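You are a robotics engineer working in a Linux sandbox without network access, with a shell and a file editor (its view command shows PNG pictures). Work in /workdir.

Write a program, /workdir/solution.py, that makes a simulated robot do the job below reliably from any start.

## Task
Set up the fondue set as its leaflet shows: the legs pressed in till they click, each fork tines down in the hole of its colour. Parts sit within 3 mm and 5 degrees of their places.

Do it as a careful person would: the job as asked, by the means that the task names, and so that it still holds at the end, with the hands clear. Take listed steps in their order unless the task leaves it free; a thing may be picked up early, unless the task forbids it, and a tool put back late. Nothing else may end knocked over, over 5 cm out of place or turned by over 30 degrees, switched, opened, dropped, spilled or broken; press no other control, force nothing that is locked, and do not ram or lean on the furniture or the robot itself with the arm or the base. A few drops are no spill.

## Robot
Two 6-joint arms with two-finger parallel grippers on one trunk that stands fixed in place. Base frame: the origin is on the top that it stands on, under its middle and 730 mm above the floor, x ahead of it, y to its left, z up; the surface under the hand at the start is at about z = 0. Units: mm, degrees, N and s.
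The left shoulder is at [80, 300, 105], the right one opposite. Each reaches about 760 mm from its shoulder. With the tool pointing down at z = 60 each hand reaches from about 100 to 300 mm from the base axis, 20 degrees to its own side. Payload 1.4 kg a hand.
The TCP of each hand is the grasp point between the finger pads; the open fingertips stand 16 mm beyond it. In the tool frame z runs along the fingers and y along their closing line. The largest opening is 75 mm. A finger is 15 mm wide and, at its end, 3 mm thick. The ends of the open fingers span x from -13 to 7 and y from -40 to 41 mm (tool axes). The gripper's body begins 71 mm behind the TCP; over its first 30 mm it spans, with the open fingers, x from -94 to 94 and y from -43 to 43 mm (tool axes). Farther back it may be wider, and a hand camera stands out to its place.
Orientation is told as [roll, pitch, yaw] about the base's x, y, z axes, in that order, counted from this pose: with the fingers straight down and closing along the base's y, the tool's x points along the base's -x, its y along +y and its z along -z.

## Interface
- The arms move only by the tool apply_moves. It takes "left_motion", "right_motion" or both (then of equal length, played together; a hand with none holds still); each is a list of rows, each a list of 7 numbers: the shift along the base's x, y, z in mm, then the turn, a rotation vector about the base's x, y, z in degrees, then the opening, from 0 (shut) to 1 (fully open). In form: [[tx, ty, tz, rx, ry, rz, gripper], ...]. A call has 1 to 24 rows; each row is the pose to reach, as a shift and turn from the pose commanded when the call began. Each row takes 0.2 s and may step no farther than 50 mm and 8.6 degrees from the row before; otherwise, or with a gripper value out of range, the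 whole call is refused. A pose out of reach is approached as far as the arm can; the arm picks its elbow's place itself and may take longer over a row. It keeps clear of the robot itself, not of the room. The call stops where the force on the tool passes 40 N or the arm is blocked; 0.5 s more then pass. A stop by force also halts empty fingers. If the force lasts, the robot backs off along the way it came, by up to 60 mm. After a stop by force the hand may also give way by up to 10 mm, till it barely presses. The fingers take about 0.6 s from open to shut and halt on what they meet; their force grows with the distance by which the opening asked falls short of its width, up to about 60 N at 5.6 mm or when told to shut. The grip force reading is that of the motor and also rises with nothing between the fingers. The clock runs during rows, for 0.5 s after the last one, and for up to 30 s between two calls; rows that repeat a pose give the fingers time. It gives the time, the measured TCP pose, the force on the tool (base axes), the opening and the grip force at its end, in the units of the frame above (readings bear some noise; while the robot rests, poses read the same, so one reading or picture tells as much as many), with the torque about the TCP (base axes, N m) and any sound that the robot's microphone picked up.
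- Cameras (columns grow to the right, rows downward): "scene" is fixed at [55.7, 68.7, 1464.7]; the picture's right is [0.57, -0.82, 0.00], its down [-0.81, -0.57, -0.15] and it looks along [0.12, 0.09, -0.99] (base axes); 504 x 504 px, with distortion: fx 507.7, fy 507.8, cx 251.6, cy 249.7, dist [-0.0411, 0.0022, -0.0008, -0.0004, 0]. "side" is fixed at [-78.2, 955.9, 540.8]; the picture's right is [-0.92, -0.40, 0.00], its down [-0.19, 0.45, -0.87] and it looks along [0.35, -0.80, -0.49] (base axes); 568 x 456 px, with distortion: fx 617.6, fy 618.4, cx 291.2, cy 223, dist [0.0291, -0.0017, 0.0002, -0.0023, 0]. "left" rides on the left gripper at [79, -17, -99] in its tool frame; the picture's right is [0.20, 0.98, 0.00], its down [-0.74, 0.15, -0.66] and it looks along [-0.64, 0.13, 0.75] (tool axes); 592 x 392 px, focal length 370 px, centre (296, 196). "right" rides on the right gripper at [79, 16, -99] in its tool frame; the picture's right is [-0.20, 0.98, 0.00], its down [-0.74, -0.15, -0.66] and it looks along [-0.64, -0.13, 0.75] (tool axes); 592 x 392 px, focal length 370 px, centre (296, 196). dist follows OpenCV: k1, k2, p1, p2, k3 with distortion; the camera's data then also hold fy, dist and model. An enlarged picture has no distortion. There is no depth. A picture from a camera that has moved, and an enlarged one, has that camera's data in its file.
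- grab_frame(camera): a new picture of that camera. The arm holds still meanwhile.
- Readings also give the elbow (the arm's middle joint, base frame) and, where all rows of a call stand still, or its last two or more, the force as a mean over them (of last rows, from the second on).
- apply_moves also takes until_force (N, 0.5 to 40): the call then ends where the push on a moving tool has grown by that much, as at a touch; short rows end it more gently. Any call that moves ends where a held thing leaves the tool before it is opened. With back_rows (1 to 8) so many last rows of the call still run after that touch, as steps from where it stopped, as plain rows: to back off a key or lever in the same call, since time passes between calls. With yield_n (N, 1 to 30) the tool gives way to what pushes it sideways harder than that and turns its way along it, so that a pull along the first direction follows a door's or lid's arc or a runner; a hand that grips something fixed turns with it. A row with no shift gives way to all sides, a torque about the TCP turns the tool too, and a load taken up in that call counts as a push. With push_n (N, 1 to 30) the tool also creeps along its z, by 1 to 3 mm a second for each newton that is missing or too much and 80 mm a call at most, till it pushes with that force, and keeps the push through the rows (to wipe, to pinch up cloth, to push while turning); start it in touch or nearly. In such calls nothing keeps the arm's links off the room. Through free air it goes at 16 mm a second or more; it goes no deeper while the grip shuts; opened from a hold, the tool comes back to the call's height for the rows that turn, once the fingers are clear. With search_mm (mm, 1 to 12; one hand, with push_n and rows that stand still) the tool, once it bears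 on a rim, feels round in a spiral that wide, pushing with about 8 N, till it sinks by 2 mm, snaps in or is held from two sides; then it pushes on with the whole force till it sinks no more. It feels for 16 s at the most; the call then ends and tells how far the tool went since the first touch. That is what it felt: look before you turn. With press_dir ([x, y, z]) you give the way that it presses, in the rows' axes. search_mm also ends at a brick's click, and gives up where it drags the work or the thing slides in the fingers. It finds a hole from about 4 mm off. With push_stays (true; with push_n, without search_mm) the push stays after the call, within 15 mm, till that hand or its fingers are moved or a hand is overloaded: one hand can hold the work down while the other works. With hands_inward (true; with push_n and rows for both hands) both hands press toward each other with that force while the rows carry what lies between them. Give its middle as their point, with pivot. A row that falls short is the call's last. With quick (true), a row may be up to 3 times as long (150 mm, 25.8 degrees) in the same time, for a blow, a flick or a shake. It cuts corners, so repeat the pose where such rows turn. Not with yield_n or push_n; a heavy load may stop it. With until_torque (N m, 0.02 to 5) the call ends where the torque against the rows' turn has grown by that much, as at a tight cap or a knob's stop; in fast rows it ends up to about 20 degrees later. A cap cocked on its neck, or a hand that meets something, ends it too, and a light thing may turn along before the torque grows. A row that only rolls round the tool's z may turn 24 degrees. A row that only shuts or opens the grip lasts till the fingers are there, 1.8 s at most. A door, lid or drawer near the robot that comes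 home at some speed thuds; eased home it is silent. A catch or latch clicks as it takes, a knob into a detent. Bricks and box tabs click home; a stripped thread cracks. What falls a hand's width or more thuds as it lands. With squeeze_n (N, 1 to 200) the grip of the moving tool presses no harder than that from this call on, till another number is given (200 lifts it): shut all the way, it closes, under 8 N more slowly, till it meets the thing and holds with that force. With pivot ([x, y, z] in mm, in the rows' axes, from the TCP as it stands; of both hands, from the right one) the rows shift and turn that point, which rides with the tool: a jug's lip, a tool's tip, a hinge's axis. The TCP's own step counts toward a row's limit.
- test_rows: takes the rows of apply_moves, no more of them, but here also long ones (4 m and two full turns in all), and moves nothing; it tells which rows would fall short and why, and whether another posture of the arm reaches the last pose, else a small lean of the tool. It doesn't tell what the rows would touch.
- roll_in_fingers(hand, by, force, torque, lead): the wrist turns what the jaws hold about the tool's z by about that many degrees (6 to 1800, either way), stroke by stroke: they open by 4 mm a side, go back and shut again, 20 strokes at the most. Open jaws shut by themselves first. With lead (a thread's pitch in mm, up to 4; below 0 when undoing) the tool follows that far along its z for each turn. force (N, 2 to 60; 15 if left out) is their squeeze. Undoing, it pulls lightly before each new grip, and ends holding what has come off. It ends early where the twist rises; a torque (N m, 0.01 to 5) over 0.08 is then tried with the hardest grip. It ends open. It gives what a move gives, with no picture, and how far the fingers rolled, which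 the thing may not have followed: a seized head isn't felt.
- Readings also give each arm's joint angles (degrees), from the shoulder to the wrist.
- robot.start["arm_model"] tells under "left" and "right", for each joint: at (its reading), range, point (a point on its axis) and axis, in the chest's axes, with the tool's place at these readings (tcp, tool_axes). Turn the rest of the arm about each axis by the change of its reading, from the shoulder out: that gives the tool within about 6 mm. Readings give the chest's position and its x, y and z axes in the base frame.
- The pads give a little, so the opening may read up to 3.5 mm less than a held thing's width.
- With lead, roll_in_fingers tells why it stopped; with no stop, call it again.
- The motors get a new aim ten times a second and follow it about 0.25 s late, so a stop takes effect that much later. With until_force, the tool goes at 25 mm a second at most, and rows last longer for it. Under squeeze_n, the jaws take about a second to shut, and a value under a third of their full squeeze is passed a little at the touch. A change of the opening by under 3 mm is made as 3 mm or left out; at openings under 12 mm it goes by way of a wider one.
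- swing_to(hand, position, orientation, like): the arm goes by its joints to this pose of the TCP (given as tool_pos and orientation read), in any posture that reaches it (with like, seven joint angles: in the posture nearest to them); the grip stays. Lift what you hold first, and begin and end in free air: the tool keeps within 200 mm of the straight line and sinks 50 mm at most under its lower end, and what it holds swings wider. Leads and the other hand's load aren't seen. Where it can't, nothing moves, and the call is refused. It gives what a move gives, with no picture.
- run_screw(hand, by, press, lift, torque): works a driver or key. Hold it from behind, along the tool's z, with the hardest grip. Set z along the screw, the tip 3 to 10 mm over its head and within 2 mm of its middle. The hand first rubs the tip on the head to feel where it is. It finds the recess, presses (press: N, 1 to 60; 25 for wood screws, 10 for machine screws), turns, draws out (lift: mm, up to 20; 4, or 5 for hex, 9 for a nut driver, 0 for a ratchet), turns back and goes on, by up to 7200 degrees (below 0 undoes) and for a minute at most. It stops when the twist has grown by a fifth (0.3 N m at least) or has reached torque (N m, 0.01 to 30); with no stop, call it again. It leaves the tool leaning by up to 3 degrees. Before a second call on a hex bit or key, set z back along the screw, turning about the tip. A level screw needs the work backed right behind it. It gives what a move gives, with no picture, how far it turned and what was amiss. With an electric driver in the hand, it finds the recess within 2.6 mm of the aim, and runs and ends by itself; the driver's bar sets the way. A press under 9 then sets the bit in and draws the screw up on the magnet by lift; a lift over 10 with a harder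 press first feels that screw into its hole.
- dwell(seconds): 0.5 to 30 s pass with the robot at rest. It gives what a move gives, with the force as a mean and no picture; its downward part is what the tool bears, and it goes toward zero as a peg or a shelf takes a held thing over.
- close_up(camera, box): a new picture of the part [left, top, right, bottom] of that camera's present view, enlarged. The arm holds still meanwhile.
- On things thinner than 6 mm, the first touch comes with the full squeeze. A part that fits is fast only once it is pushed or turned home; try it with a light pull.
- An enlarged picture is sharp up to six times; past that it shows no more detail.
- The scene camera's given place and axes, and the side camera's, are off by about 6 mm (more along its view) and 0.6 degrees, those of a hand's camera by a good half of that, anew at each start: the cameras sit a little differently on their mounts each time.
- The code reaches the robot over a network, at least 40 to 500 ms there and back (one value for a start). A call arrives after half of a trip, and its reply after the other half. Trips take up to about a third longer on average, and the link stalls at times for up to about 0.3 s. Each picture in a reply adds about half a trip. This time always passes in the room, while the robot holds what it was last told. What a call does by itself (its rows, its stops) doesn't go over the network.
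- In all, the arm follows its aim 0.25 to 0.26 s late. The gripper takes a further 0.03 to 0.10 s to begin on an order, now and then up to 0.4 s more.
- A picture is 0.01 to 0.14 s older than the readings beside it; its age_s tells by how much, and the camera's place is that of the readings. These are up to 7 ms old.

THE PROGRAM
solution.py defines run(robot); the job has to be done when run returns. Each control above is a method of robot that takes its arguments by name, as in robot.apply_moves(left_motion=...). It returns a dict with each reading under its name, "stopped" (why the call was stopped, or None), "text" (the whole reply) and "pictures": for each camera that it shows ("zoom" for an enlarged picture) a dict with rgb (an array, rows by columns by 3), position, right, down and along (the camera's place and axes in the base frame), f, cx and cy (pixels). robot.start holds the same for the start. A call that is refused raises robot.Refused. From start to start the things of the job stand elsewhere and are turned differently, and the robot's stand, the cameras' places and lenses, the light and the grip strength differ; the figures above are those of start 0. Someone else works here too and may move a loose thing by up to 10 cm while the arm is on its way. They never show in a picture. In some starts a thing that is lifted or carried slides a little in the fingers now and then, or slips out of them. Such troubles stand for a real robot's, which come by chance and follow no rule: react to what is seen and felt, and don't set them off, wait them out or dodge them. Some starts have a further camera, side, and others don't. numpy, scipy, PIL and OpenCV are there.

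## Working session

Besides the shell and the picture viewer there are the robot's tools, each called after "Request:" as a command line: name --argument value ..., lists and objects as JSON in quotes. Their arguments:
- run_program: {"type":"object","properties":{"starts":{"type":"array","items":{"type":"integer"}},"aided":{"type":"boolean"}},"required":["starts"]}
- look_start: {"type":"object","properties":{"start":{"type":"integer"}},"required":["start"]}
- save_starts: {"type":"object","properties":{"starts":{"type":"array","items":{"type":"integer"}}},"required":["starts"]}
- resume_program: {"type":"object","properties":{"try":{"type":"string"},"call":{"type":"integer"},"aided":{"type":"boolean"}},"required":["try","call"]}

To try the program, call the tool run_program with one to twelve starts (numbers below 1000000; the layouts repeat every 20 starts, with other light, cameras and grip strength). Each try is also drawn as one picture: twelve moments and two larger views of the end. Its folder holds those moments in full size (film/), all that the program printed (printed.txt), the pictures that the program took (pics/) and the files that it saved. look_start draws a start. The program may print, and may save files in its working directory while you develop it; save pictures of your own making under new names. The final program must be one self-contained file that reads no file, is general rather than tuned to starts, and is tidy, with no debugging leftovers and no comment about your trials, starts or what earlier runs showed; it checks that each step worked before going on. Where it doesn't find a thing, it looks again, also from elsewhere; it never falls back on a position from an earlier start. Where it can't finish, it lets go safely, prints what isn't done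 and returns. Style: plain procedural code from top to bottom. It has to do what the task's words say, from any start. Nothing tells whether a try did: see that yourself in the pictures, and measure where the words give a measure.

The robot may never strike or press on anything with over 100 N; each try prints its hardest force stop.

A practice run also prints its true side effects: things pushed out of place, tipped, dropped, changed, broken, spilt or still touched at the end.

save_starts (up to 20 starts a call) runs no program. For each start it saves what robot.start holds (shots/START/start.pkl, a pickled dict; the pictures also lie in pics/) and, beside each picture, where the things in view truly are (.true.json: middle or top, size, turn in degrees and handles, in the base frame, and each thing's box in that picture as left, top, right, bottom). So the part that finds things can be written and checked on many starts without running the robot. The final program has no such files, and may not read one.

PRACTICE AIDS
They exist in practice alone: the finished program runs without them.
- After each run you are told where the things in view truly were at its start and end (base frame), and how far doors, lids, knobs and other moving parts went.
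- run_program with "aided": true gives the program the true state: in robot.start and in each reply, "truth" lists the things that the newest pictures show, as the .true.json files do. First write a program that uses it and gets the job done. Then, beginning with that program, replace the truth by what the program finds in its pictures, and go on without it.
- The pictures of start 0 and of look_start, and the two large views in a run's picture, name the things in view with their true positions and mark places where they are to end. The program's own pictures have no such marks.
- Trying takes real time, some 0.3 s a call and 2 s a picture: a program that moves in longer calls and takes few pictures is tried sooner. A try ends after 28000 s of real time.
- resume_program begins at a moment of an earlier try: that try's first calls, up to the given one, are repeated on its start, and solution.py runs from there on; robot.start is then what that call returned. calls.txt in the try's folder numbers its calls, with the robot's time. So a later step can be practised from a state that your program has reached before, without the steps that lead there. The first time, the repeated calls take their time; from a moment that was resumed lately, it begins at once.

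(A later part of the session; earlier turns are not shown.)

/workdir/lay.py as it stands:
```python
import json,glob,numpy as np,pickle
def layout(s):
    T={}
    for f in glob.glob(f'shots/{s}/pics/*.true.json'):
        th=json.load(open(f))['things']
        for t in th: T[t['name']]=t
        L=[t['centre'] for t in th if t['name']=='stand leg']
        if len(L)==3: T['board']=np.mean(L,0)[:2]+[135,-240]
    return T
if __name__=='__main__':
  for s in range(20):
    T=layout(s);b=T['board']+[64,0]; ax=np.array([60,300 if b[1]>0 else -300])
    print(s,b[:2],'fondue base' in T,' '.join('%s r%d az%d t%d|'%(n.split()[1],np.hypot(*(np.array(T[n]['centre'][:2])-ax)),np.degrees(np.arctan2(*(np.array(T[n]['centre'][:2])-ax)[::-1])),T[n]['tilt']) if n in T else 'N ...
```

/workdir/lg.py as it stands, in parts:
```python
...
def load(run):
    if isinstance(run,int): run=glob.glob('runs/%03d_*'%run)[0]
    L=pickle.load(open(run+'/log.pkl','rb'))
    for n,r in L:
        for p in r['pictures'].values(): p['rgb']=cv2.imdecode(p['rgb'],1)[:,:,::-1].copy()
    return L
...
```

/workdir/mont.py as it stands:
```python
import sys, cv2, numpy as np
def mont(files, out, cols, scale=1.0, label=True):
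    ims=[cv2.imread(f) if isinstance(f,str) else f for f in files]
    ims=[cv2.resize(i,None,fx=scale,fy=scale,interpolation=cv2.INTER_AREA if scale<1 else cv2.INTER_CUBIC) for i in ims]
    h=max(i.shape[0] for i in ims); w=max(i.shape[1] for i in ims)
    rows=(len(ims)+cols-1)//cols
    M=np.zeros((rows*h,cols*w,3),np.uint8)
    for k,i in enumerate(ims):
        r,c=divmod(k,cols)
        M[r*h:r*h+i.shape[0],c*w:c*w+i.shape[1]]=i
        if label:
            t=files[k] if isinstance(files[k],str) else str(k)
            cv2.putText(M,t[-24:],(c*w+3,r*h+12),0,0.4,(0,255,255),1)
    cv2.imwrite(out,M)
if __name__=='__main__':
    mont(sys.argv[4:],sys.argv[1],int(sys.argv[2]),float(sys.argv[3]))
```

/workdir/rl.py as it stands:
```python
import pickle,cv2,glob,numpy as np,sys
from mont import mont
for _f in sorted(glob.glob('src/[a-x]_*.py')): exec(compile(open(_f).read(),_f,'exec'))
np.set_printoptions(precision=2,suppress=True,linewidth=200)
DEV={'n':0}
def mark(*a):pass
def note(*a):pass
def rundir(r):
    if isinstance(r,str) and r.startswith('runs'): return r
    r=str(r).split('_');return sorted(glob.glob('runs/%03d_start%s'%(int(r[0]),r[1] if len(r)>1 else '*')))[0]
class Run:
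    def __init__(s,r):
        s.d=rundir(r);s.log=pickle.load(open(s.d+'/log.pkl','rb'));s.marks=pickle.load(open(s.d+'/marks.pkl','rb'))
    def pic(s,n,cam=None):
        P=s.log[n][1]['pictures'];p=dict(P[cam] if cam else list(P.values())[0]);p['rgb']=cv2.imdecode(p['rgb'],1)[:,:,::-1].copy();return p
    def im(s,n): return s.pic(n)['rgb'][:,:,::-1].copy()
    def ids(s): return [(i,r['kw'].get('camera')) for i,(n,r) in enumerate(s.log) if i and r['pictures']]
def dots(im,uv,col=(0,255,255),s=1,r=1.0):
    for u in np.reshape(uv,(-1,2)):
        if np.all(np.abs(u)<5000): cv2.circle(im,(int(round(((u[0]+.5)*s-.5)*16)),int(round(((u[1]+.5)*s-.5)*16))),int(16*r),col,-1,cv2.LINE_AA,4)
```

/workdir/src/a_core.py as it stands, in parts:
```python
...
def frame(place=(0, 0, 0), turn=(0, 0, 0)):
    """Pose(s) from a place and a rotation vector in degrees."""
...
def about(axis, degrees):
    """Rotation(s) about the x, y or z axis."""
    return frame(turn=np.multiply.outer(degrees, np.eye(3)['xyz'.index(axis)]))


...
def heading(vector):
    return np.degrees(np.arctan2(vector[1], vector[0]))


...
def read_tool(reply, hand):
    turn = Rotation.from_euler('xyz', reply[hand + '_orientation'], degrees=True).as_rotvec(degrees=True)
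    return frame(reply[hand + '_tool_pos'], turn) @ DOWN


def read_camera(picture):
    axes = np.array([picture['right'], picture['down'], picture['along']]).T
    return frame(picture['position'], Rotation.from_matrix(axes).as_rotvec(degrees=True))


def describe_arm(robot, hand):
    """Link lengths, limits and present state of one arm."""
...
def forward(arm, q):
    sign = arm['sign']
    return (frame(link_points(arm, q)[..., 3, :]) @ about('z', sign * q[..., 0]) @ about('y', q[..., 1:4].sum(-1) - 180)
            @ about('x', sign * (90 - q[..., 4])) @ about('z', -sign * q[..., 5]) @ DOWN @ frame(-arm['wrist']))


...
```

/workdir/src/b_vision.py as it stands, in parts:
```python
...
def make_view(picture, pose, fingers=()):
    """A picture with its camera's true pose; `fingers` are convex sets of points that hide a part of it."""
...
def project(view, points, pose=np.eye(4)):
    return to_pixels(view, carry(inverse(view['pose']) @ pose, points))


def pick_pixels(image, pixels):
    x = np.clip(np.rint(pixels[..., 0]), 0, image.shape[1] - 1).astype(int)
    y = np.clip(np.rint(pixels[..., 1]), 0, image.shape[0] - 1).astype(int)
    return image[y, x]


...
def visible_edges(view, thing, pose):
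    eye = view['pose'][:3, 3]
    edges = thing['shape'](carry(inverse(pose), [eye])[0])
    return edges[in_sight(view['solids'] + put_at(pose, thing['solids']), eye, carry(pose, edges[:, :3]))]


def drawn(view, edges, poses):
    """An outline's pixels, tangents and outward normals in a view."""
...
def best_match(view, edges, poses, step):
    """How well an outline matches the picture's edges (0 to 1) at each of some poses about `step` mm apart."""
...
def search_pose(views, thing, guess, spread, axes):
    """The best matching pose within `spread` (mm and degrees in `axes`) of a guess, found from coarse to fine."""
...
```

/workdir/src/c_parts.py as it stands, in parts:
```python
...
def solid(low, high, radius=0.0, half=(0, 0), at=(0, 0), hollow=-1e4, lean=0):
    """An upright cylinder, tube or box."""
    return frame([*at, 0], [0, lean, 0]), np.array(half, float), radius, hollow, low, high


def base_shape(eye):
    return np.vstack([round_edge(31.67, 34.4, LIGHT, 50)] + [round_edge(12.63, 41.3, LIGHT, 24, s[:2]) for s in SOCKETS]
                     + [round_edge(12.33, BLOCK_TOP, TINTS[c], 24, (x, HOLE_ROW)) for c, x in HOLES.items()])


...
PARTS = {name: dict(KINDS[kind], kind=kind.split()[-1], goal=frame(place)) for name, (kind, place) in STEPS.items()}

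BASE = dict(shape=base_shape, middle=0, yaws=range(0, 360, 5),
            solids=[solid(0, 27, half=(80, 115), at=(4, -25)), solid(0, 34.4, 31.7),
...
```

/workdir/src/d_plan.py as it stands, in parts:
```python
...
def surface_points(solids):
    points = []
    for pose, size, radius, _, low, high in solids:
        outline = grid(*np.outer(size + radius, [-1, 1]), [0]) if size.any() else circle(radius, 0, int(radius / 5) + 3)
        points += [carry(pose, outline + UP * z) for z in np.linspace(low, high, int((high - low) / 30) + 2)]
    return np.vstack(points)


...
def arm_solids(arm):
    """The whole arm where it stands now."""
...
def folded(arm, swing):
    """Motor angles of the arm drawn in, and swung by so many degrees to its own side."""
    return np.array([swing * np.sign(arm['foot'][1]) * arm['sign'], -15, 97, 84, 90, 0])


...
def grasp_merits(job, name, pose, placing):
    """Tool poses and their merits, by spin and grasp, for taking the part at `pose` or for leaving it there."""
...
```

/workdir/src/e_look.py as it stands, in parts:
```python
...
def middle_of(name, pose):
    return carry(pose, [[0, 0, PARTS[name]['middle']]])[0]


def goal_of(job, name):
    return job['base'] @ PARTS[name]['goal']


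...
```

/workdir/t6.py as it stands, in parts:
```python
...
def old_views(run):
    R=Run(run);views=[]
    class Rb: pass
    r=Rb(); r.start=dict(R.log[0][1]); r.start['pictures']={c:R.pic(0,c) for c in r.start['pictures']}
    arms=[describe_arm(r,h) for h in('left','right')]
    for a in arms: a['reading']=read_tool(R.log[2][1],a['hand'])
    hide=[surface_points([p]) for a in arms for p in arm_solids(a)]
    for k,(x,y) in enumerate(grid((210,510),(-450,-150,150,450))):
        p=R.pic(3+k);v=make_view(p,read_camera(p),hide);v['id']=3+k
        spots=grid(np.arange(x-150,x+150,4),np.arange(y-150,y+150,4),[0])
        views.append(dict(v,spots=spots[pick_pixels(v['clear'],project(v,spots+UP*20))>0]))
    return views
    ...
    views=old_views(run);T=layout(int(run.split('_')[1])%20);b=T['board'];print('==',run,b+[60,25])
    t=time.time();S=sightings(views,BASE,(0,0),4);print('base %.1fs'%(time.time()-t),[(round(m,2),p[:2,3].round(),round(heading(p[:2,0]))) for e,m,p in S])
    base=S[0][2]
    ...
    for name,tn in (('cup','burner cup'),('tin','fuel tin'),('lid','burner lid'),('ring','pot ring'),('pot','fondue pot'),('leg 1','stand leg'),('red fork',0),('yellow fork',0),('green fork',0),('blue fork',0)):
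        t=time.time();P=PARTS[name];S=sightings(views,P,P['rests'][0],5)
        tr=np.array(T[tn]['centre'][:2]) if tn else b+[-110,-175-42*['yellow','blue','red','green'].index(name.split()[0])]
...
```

View /workdir/v/a.png

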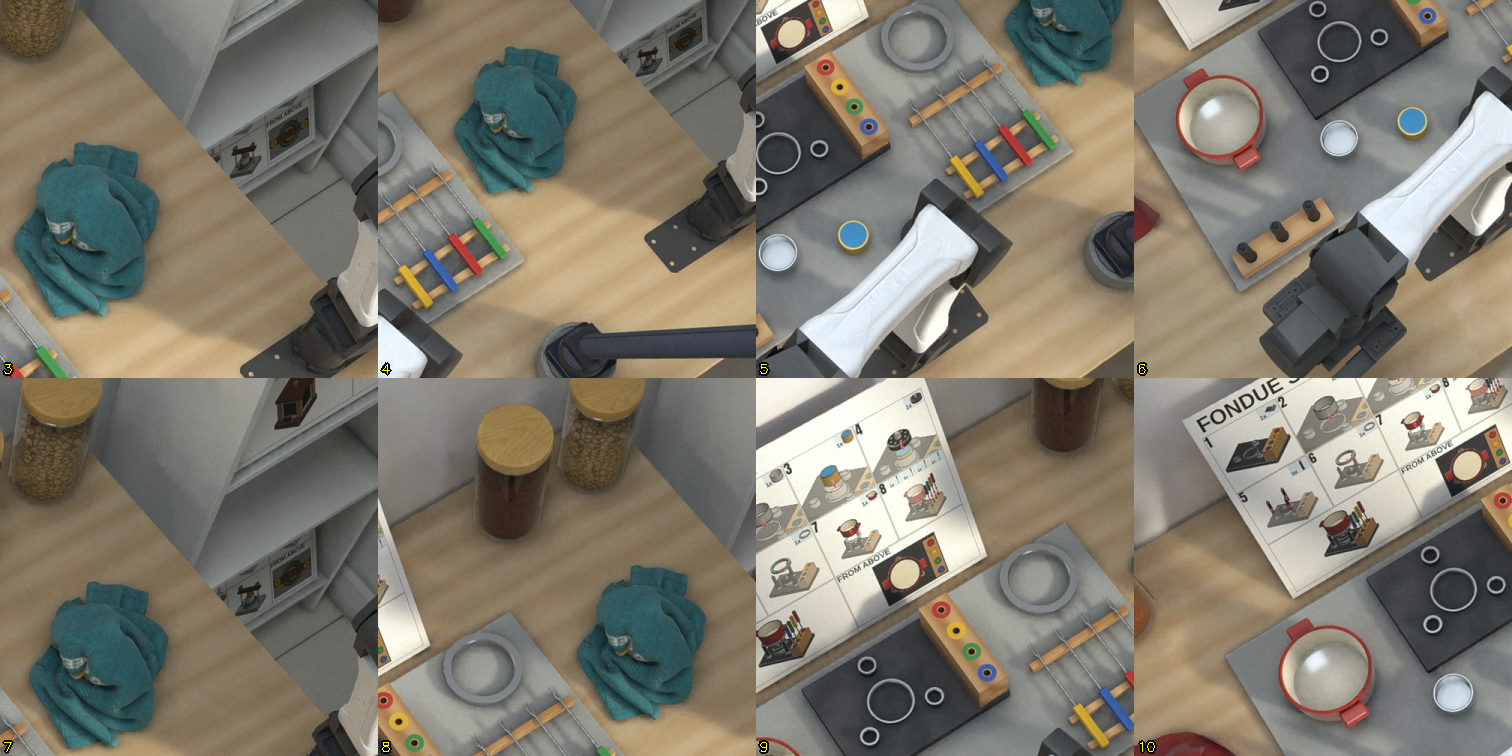

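```bash
cd /workdir && sed -i "s/BASE = dict(shape=base_shape, middle=0, yaws=range(0, 360, 5),/BASE = dict(shape=base_shape, middle=0, yaws=range(-60, 61, 5),/" src/c_parts.py && python3 - <<'E'
import re
s=open('t6.py').read()
s=s.replace("for a in arms: a['reading']=read_tool(R.log[2][1],a['hand'])","k0=R.ids()[0][0]\n    for a in arms: a['reading']=read_tool(R.log[k0-1][1],a['hand'])").replace("p=R.pic(3+k)","p=R.pic(k0+k)").replace("v['id']=3+k","v['id']=k0+k")
s=s.replace("[(round(m,2),p[:2,3].round(),round(heading(p[:2,0]))) for e,m,p in S]","' '.join('%.2f%s%d'%(m,p[:2,3].round(),heading(p[:2,0])) for e,m,p in S)").replace("P['rests'][0],5)","P['rests'][0],4)")
open('t6.py','w').write(s)
E
time python3 t6.py 12_14 12_1 11_3; cat t2.py
```

```text
== 12_14 [430. 215.]
base 13.4s 0.94[425. 212.]0 0.16[ 332. -536.]37 0.16[ 371. -509.]33 0.15[ 327. -513.]43
cup 1.2s 0.74[ 2 -1] 0.46[161 -69] 0.35[ -78 -171] 0.30[ 26 -89]
tin 1.0s 0.80[1 0] 0.29[131  19] 0.26[ 88 -88] 0.23[-108  -77]
lid 1.9s 0.81[3 2] 0.31[243  99] 0.21[ 77 165] 0.16[ 279 -174]
ring 1.5s 0.73[0 2] 0.41[ -3 -10] 0.36[-84 498] 0.35[-76 520]
pot 6.5s 0.84[-1 -5] 0.07[  75 -304] 0.07[  4 -21] 0.07[  72 -500]
leg 1 0.7s 0.76[ 3 -2] 0.68[  7 105] 0.67[ 6 56] 0.41[  13 -498]
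red fork 8.3s 0.56[272 416] 0.54[217 152] 0.54[271 395] 0.50[277  81]
yellow fork 8.8s 0.30[-57 349] 0.30[-57 322] 0.29[-57 390] 0.28[-57 367]
green fork 9.3s 0.51[217 194] 0.48[131 193] 0.45[144 185] 0.45[204 184]
blue fork 9.2s 0.46[-48 493] 0.45[-48 474] 0.44[-49 459] 0.42[-49 433]
== 12_1 [ 430. -135.]
base 16.5s 1.00[ 415. -127.]0 0.28[444. -77.]-60 0.19[ 444. -178.]59 0.15[ 309. -292.]49
cup 1.3s 0.62[0 1] 0.50[141 -39] 0.25[  84 -157] 0.23[-62 239]
tin 1.0s 0.35[150 180] 0.28[282 142] 0.27[232  20] 0.25[ 99 -89]
lid 2.0s 0.30[278 214] 0.23[135 257] 0.18[94 -7] 0.14[314 -58]
ring 1.6s 0.81[-3  0] 0.45[-70 494] 0.44[-61 504] 0.42[-71 504]
pot 6.9s 0.84[1 1] 0.10[-22  -6] 0.10[ 4 -9] 0.09[  55 -491]
leg 1 1.0s 0.88[2 2] 0.84[ 2 53] 0.83[  3 103] 0.57[ 233 -310]
red fork 9.2s 0.54[216 145] 0.48[ 89 244] 0.46[ 89 310] 0.46[ 89 303]
yellow fork 8.1s 0.42[107 -87] 0.32[-58 429] 0.31[-60 286] 0.31[-57 444]
green fork 5.7s 0.48[216 183] 0.46[ 92 231] 0.42[ 90 274] 0.42[ 90 254]
blue fork 5.2s 0.74[-1  0] 0.41[-49 493] 0.41[-49 468] 0.38[-49 428]
== 11_3 [380. 315.]
base 10.3s 1.10[380. 322.]0 0.36[408. 372.]-59 0.32[409. 271.]-60 0.24[294. 355.]16
cup 0.7s 0.64[-1  0] 0.43[128 -90] 0.32[ 190 -206] 0.27[ -94 -191]
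tin 0.6s 0.69[ 0 -1] 0.33[41 75] 0.23[ 111 -138] 0.23[  -2 -240]
lid 1.1s 0.96[ 0 -1] 0.31[211 103] 0.22[ 89 188] 0.13[217 356]
ring 0.9s 0.87[ 1 -1] 0.49[-42 506] 0.42[11  1] 0.38[-37 520]
pot 3.4s 0.80[-1  0] 0.13[  41 -492] 0.09[ 10 -16] 0.06[ -9 -17]
leg 1 0.5s 0.79[-2  0] 0.77[-2 51] 0.74[ -2 101] 0.48[ 207 -426]
red fork 4.5s 0.77[ 0 -3] 0.46[211 140] 0.34[278  81] 0.32[279 101]
yellow fork 5.6s 0.71[ 0 -2] 0.29[280 -12] 0.26[-59 229] 0.25[-59 244]
green fork 8.0s 0.43[217 188] 0.42[210 182] 0.40[145 182] 0.40[195 183]
blue fork 7.9s 0.73[-1 -2] 0.34[209  99] 0.33[ -1 504] 0.31[ -1 413]
import sys,time,pickle
for f in ('a_core','b_vision','c_parts','d_plan'): exec(open(f'src/{f}.py').read())
from lay import layout
np.set_printoptions(precision=2,suppress=True,linewidth=200)
def note(*a):pass
class Rb:pass
def true_job(s):
    r=Rb();r.start=pickle.load(open(f'shots/{s}/start.pkl','rb'));T=layout(s);b=T['board']
    arms=[describe_arm(r,h) for h in (('left','right') if b[1]>0 else ('right','left'))]
    for a in arms: a['command']=a['reading']=forward(a,np.array([100*np.sign(a['foot'][1]),0,85,80,90,0.]))
    base=frame([b[0]+60,b[1]+22,0]);th={}
    for k,n in dict(cup='burner cup',tin='fuel tin',lid='burner lid',ring='pot ring',pot='fondue pot').items():
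        t=T[n];th[k]=frame([*t['centre'][:2],t['foot_top_z'][0]],[0,0,t['yaw']+90])
    for k in range(3): th[f'leg {k+1}']=frame([b[0]-135,b[1]+190+50*k,12])
    for k,c in enumerate(('yellow','blue','red','green')): th[c+' fork']=frame([b[0]-59+89,b[1]-175-42*k,27],[0,-90,0])
    return dict(robot=r,arms=arms,base=base,board=base,things=th,stands=[solid(0,32,half=(16,70),at=(b[0]-135,b[1]+240))])
if __name__=='__main__':
  for s in map(int,sys.argv[1:]):
    job=true_job(s);arm=job['arms'][0];out=[];t0=time.time()
    for n,p in PARTS.items():
        goal=job['base']@p['goal']
        _,A=grasp_merits(job,arm,n,job['things'][n],False);_,B=grasp_merits(job,arm,n,goal,True)
        a,b=A.max(0),B.max(0);c=np.array([c for _,c in p['grasps']]);v=np.where(np.minimum(a,b)>0,np.minimum(a,b)+0.3*(a+b)-c,-9);g=v.argmax()
        out.append('%s %s'%(n[:5],'g%d %.1f/%.1f'%(g,a[g],b[g]) if v[g]>-9 else '**(%.1f/%.1f)'%(a.max(),b.max())))
        job['things'][n]=goal
    print(s,'%.0fs'%(time.time()-t0),'|'.join(out))
real	2m45.491s
user	2m44.530s
sys	0m0.474s
```

```bash
cd /workdir && python3 - <<'E'
from rl import *
ims=[]
for r,n in (('12_14',12),('12_1',11),('12_5',11)):
    R=Run(r);ims.append(R.im(n));print(R.pic(n)['position'],R.log[n-9][1]['left_joint angles'],R.log[n-9][1]['right_joint angles'])
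mont(ims,'v/a.png',3,1,False)
E
```

```text
[  -5.1  -99.5 1030.2] [-100.0, -15.0, 0.0, 97.1, 84.0, 89.8, -0.1] [-99.7, -15.1, 0.0, 97.2, 84.1, 90.1, 0.3]
[ -40.5 -285.5 1428.7] [-99.8, -15.4, 0.0, 97.4, 83.8, 90.0, 0.0] [-100.0, -15.1, 0.0, 97.2, 83.8, 90.1, 0.1]
[-153.1  513.9 1412.2] [-100.3, -15.2, 0.0, 97.0, 84.1, 89.7, -0.1] [-100.1, -15.3, 0.0, 97.2, 84.0, 90.0, -0.2]
```

View /workdir/v/a.png

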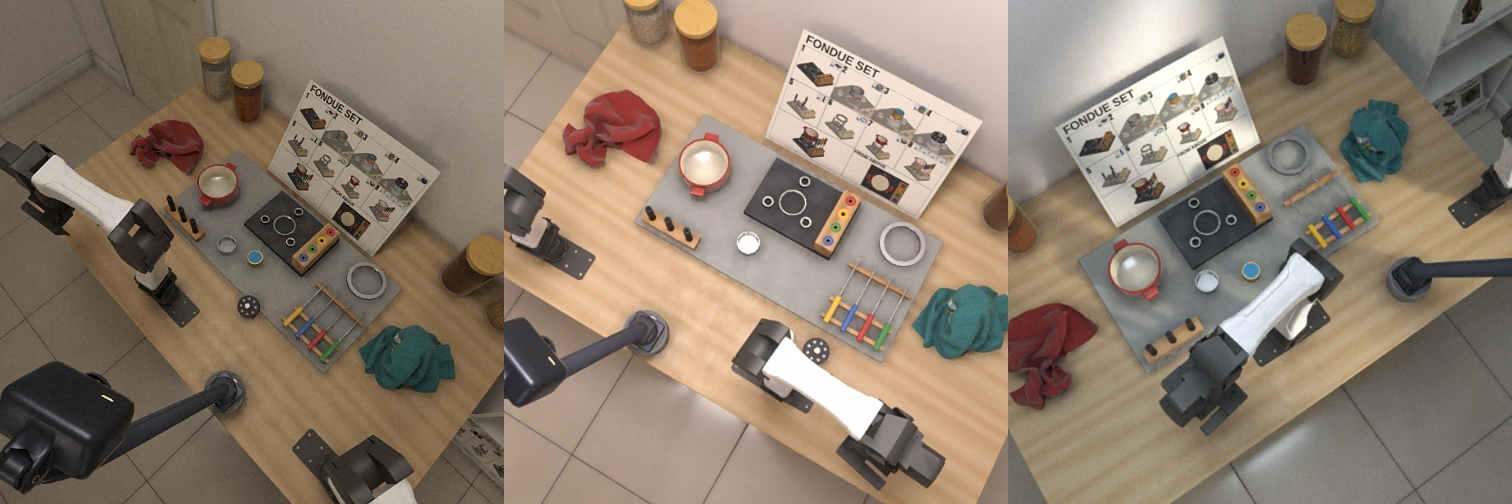

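```bash
cd /workdir && python3 - <<'E'
from t6 import *
ims=[]
for run,off in (('12_14',[-5,-3]),('12_1',[-15,8])):
    views=old_views(run);b=layout(int(run[3:]))['board']+off
    for v in views[:3]:
        im=np.clip(v['rgb'][:,:,::-1],0,255).astype(np.uint8).copy();im[v['clear']==0]//=2
        for k,c in enumerate(('yellow','blue','red','green')):
            P=PARTS[c+' fork'];pose=frame([b[0]+30,b[1]-175-42*k,21],[0,-90,0])
            e=visible_edges(v,P,pose)
            if len(e) and pick_pixels(v['clear'],project(v,middle_of(c+' fork',pose)[None]))[0]:
                p,m=search_pose([v],P,pose,[8,8,0,0,0,8],frame(middle_of(c+' fork',pose)));dots(im,drawn(v,e,p)[0]);
                print(run,v['id'],c,len(e),round(m,2),(p-pose)[:3,3], best_match(v,e,p[None],4),best_match(v,e[::len(e)//14+1],p[None],4))
        ims.append(im)
mont(ims,'v/a.png',3,1,False)
E
```

```text
12_14 4 red 66 0.6 [4.85 3.91 0.  ] [0.39] [0.26]
12_14 4 green 66 0.48 [4.97 3.26 0.  ] [0.36] [0.29]
12_14 5 yellow 66 0.55 [4.77 3.17 0.  ] [0.39] [0.29]
12_14 5 blue 66 0.68 [5.14 2.24 0.  ] [0.51] [0.4]
12_14 5 red 66 0.62 [4.83 1.56 0.  ] [0.4] [0.34]
12_14 5 green 66 0.48 [4.22 2.33 0.  ] [0.35] [0.28]
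12_14 6 yellow 66 0.57 [4.43 2.63 0.  ] [0.43] [0.32]
12_14 6 blue 66 0.65 [5.15 1.5  0.  ] [0.5] [0.42]
12_14 6 red 66 0.59 [4.69 2.44 0.  ] [0.4] [0.31]
12_14 6 green 66 0.47 [4.7  1.27 0.  ] [0.33] [0.25]
12_1 3 yellow 66 0.6 [-0.01 -0.82  0.  ] [0.46] [0.3]
12_1 3 blue 66 0.73 [-0.23 -0.29  0.  ] [0.57] [0.4]
12_1 3 red 66 0.73 [-0.1 -0.1  0. ] [0.55] [0.38]
12_1 3 green 66 0.64 [-1.32 -0.36  0.  ] [0.53] [0.37]
12_1 4 yellow 66 0.6 [-0.45 -0.54  0.  ] [0.44] [0.29]
12_1 4 blue 66 0.73 [-0.24 -0.48  0.  ] [0.6] [0.38]
12_1 4 red 66 0.8 [-1.35 -1.01  0.  ] [0.52] [0.12]
```

View /workdir/v/a.png

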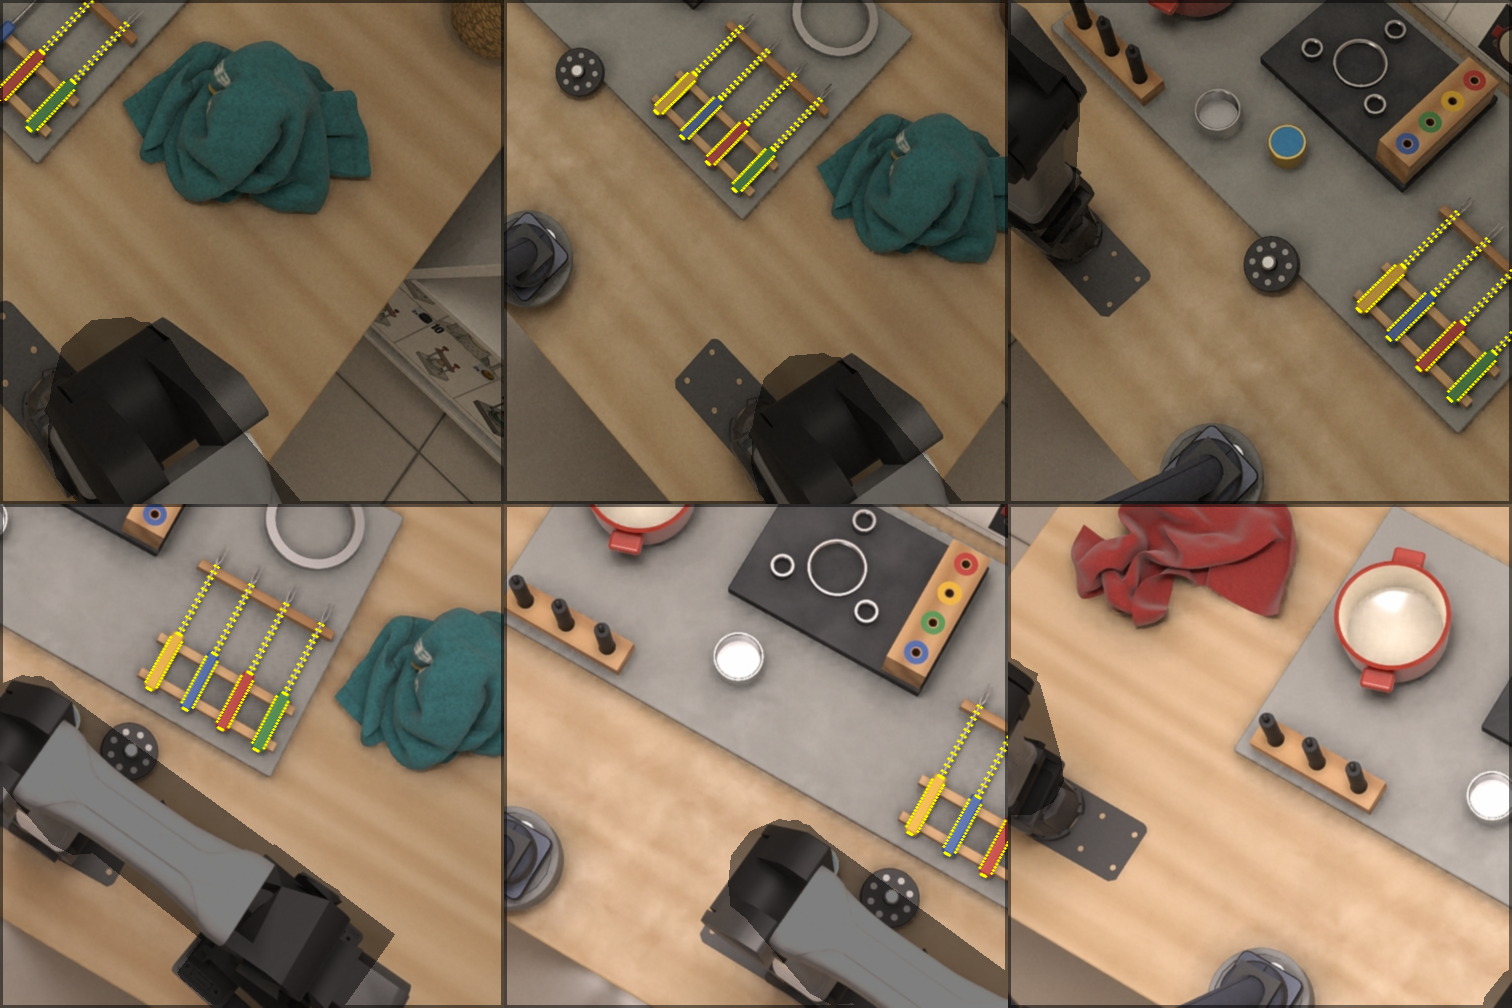

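```bash
cd /workdir && cat > t2.py <<'E'
from rl import *
import time
from lay import layout
class Rb:pass
def true_job(s):
    r=Rb();r.start=pickle.load(open(f'shots/{s}/start.pkl','rb'));T=layout(s);b=T['board']
    arms=[describe_arm(r,h) for h in (('left','right') if b[1]>0 else ('right','left'))]
    for a in arms: a['command']=a['reading']=forward(a,folded(a,0))
    base=frame([b[0]+60,b[1]+25,0]);th={}
    for k,n in dict(cup='burner cup',tin='fuel tin',lid='burner lid',ring='pot ring',pot='fondue pot').items():
        t=T[n];th[k]=frame([*t['centre'][:2],t['foot_top_z'][0]],[0,0,t['yaw']+90])
    for k in range(3): th[f'leg {k+1}']=frame([b[0]-135,b[1]+190+50*k,12])
    for k,c in enumerate(('yellow','blue','red','green')): th[c+' fork']=frame([b[0]-59+89,b[1]-175-42*k,27],[0,-90,0])
    return dict(robot=r,arms=arms,base=base,board=base,things=th,stands=[solid(0,32,half=(16,70),at=(b[0]-135,b[1]+240))])
if __name__=='__main__':
  for s in map(int,sys.argv[1:]):
    job=true_job(s);arm=job['arms'][0];out=[];t0=time.time()
    for n,p in PARTS.items():
        goal=job['base']@p['goal']
        _,A=grasp_merits(job,n,job['things'][n],False);_,B=grasp_merits(job,n,goal,True)
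        a,b=A.max(0),B.max(0);c=np.array([c for _,c in p['grasps']]);v=np.where(np.minimum(a,b)>0,np.minimum(a,b)+0.3*(a+b)-c,-9);g=v.argmax()
        out.append('%s %s'%(n[:3],'g%d %.1f/%.1f'%(g,a[g],b[g]) if v[g]>-9 else '**(%.1f/%.1f)'%(a.max(),b.max())))
        job['things'][n]=goal
    print(s,'%.0fs'%(time.time()-t0),'|'.join(out))
E
cat > t7.py <<'E'
from t2 import *
cams=[pickle.load(open(f'shots/{s}/start.pkl','rb'))['pictures']['scene'] for s in range(20)]
print(np.array([c['position'] for c in cams]).round().tolist())
SW=(100,0,50,-35,125)
res=[];names=[]
for s in range(20):
    job=true_job(s)
    for ci,c in enumerate(cams):
        row=[]
        for sw in SW:
            for a in job['arms']: a['reading']=forward(a,folded(a,sw))
            v=make_view(c,read_camera(c),[surface_points([p]) for a in job['arms'] for p in arm_solids(a)])
            row.append([pick_pixels(v['clear'],project(v,surface_points(PARTS[n]['solids']),p)).mean() for n,p in job['things'].items()]+[pick_pixels(v['clear'],project(v,base_shape(0)[:,:3],job['base'])).mean()])
        res.append(row)
res=np.array(res);np.save('vis.npy',res)
import itertools
for k in (1,2,3):
    for c in itertools.combinations(range(len(SW)),k):
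        m=res[:,list(c)].max(1);print([SW[i] for i in c],(m<0.75).any(1).mean().round(3),(m<0.4).any(1).mean().round(3))
E
python3 t7.py; python3 t2.py 0 1 11 3 14 17
```

```text
[[56.0, 69.0, 1465.0], [-40.0, -286.0, 1429.0], [-114.0, 484.0, 1396.0], [407.0, 188.0, 1135.0], [-94.0, 145.0, 1099.0], [-153.0, 514.0, 1412.0], [-41.0, 549.0, 1385.0], [93.0, -30.0, 1077.0], [-4.0, 185.0, 1090.0], [-166.0, 137.0, 1462.0], [-86.0, 388.0, 1083.0], [50.0, -367.0, 1473.0], [-162.0, 236.0, 1447.0], [-240.0, 71.0, 1367.0], [-5.0, -100.0, 1030.0], [6.0, 452.0, 1088.0], [-131.0, 348.0, 1428.0], [-189.0, 192.0, 1402.0], [-70.0, 155.0, 1436.0], [-55.0, 466.0, 1372.0]]
[100] 0.345 0.198
[0] 0.982 0.915
[50] 0.93 0.88
[-35] 1.0 0.988
[125] 0.405 0.25
[100, 0] 0.21 0.088
[100, 50] 0.238 0.1
[100, -35] 0.28 0.132
[100, 125] 0.295 0.16
[0, 50] 0.548 0.302
[0, -35] 0.868 0.545
[0, 125] 0.308 0.135
[50, -35] 0.328 0.11
[50, 125] 0.23 0.085
[-35, 125] 0.39 0.225
[100, 0, 50] 0.155 0.072
[100, 0, -35] 0.208 0.085
[100, 0, 125] 0.208 0.088
[100, 50, -35] 0.17 0.075
[100, 50, 125] 0.185 0.082
[100, -35, 125] 0.28 0.132
[0, 50, -35] 0.31 0.105
[0, 50, 125] 0.198 0.075
[0, -35, 125] 0.308 0.135
[50, -35, 125] 0.215 0.078
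0 2s cup g0 0.9/1.0|tin **(1.0/-1.0)|lid g0 1.0/1.0|leg g0 1.0/1.0|leg g0 1.0/1.0|leg g0 1.0/1.0|rin g9 0.9/1.0|pot g120 1.0/0.9|red g0 0.7/0.9|yel g0 0.7/0.9|gre g0 0.7/0.9|blu g0 0.7/0.8
1 1s cup g0 1.0/1.0|tin **(0.9/-1.0)|lid g6 0.9/0.8|leg g2 1.0/1.0|leg g1 1.0/1.0|leg g3 1.0/1.0|rin g1 0.9/1.0|pot g58 0.8/0.9|red **(0.9/1.0)|yel **(1.0/1.0)|gre g4 0.6/1.0|blu **(1.0/1.0)
11 1s cup g0 1.0/1.0|tin **(1.0/-1.0)|lid g0 1.0/1.0|leg g2 1.0/1.0|leg g1 1.0/1.0|leg g3 1.0/1.0|rin g10 0.8/1.0|pot g121 0.8/1.0|red **(0.9/1.0)|yel **(1.0/1.0)|gre g4 0.6/1.0|blu **(1.0/1.0)
3 2s cup g0 1.0/1.0|tin **(1.0/-1.0)|lid g0 1.0/1.0|leg g0 1.0/1.0|leg g0 1.0/1.0|leg g0 1.0/1.0|rin g9 0.9/1.0|pot g128 0.9/0.9|red g0 0.7/0.9|yel g0 0.7/0.9|gre g0 0.7/0.9|blu g0 0.7/0.9
14 2s cup g0 1.0/1.0|tin **(1.0/-1.0)|lid g0 1.0/1.0|leg g2 1.0/1.0|leg g0 1.0/1.0|leg g0 1.0/1.0|rin g11 0.8/1.0|pot g17 0.9/0.9|red g0 0.7/0.9|yel g0 0.7/0.9|gre g0 0.7/0.8|blu g0 0.7/0.8
17 2s cup g0 1.0/1.0|tin **(1.0/-1.0)|lid g0 1.0/1.0|leg g2 1.0/1.0|leg g0 1.0/1.0|leg g0 1.0/1.0|rin g1 0.8/1.0|pot g32 0.9/0.9|red g0 0.7/0.9|yel g0 0.7/0.9|gre g0 0.7/0.9|blu g0 0.7/0.9
```

```bash
cd /workdir && ls v | head -50; python3 - <<'E'
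from t2 import *
res=np.load('vis.npy');print('base vis at 100', np.percentile(res[:,0,-1],[0,1,5]), 'own cam',[ (s,[list(PARTS)[k] for k in range(0)] , res[s*20+s,0].round(1).min()) for s in range(20)])
job=true_job(1)
for n in list(PARTS)[:8]: job['things'][n]=goal_of(job,n)
for n in list(PARTS)[8:]:
    _,A=grasp_merits(job,n,job['things'][n],False);print(n,'take',A.max(0).round(1))
    for yaw in (0,30,-30,60,-60,90):
        _,B=grasp_merits(job,n,goal_of(job,n)@about('z',yaw),True);print('   yaw',yaw,B.max(0).round(1))
    job['things'][n]=goal_of(job,n)
E
```

```text
a.png
b.png
left.png
right.png
base vis at 100 [1. 1. 1.] own cam [(0, [], np.float64(1.0)), (1, [], np.float64(0.3)), (2, [], np.float64(0.0)), (3, [], np.float64(1.0)), (4, [], np.float64(0.5)), (5, [], np.float64(0.1)), (6, [], np.float64(0.6)), (7, [], np.float64(1.0)), (8, [], np.float64(1.0)), (9, [], np.float64(0.7)), (10, [], np.float64(0.0)), (11, [], np.float64(1.0)), (12, [], np.float64(0.8)), (13, [], np.float64(1.0)), (14, [], np.float64(1.0)), (15, [], np.float64(0.2)), (16, [], np.float64(0.4)), (17, [], np.float64(1.0)), (18, [], np.float64(1.0)), (19, [], np.float64(1.0))]
red fork take [-1.  -1.  -1.  -1.  -1.  -1.  -1.   0.9  0.9  0.9  0.9 -1.  -1.  -1.  -1.  -1.   0.9  0.9  0.9]
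   yaw 0 [ 1.  1.  1.  1.  1.  1. -1. -1. -1. -1. -1.  1.  1.  1.  1.  1. -1. -1. -1.]
   yaw 30 [ 0.9  0.9  0.9  0.9  0.9  0.9  0.9 -1.  -1.  -1.  -1.   0.9  0.9  0.9  0.9  0.9 -1.  -1.  -1. ]
   yaw -30 [-1. -1. -1. -1. -1. -1. -1. -1. -1. -1. -1. -1. -1. -1. -1. -1. -1. -1. -1.]
   yaw 60 [ 0.7  0.7  0.7  0.7  0.7  0.7  0.8 -1.  -1.  -1.  -1.   0.7  0.7  0.7  0.7  0.7 -1.  -1.  -1. ]
   yaw -60 [-1. -1. -1. -1. -1. -1. -1. -1. -1. -1. -1. -1. -1. -1. -1. -1. -1. -1. -1.]
   yaw 90 [-1. -1. -1. -1. -1. -1. -1. -1. -1. -1. -1. -1. -1. -1. -1. -1. -1. -1. -1.]
yellow fork take [-1. -1. -1. -1. -1. -1. -1.  1.  1.  1.  1. -1. -1. -1. -1. -1.  1.  1.  1.]
   yaw 0 [ 1.  1.  1.  1.  1.  1.  1. -1. -1. -1. -1.  1.  1.  1.  1.  1. -1. -1. -1.]
   yaw 30 [ 0.9  0.9  0.9  0.9  0.9  0.9  0.9 -1.  -1.  -1.  -1.   0.9  0.9  0.9  0.9  0.9 -1.  -1.  -1. ]
   yaw -30 [ 0.8  0.7  0.8  0.8  0.8 -1.  -1.  -1.  -1.  -1.  -1.   0.8  0.7  0.8  0.8 -1.  -1.  -1.  -1. ]
   yaw 60 [ 0.7  0.7  0.7  0.7  0.7  0.7  0.8 -1.  -1.  -1.  -1.   0.7  0.7  0.7  0.7  0.7 -1.  -1.  -1. ]
   yaw -60 [-1. -1. -1. -1. -1. -1. -1. -1. -1. -1. -1. -1. -1. -1. -1. -1. -1. -1. -1.]
   yaw 90 [-1. -1. -1. -1. -1. -1. -1. -1. -1. -1. -1. -1. -1. -1. -1. -1. -1. -1. -1.]
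green fork take [-1.  -1.   0.1  0.4  0.6 -1.  -1.   0.9  0.9  0.9  0.9 -1.  -1.   0.1  0.4 -1.   0.9  0.9  0.9]
   yaw 0 [ 1.  1.  1.  1.  1.  1.  1. -1. -1. -1. -1.  1.  1.  1.  1.  1. -1. -1. -1.]
   yaw 30 [ 0.9  0.9  0.9  0.9  0.9  0.9  0.9 -1.  -1.  -1.  -1.   0.9  0.9  0.9  0.9  0.9 -1.  -1.  -1. ]
   yaw -30 [ 0.8  0.8  0.8  0.8  0.8  0.8  0.8 -1.  -1.  -1.  -1.   0.8  0.8  0.8  0.8  0.8 -1.  -1.  -1. ]
   yaw 60 [ 0.7  0.7  0.7  0.7  0.7  0.7  0.8 -1.  -1.  -1.  -1.   0.7  0.7  0.7  0.7  0.7 -1.  -1.  -1. ]
   yaw -60 [-1. -1. -1. -1. -1. -1. -1. -1. -1. -1. -1. -1. -1. -1. -1. -1. -1. -1. -1.]
   yaw 90 [-1. -1. -1. -1. -1. -1. -1. -1. -1. -1. -1. -1. -1. -1. -1. -1. -1. -1. -1.]
blue fork take [-1.  -1.  -1.  -1.  -1.  -1.  -1.   1.   1.   1.   0.9 -1.  -1.  -1.  -1.  -1.   1.   1.   1. ]
   yaw 0 [ 0.9  0.9  1.   1.   1.   0.9  1.  -1.  -1.  -1.  -1.   0.9  0.9  0.9  1.   0.9 -1.  -1.  -1. ]
   yaw 30 [ 0.9  0.9  0.9  0.9  0.9  0.9  0.9 -1.  -1.  -1.  -1.   0.9  0.9  0.9  0.9  0.9 -1.  -1.  -1. ]
   yaw -30 [ 0.8  0.8  0.8  0.8  0.8  0.8  0.8 -1.  -1.  -1.  -1.   0.8  0.8  0.8  0.8  0.8 -1.  -1.  -1. ]
   yaw 60 [ 0.7  0.7  0.7  0.7  0.7  0.7  0.4 -1.  -1.  -1.   0.3  0.7  0.7  0.7  0.7  0.7 -1.  -1.  -1. ]
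   yaw -60 [-1. -1. -1. -1. -1. -1. -1. -1. -1. -1. -1. -1. -1. -1. -1. -1. -1. -1. -1.]
   yaw 90 [-1. -1. -1. -1. -1. -1. -1. -1. -1. -1. -1. -1. -1. -1. -1. -1. -1. -1. -1.]
```

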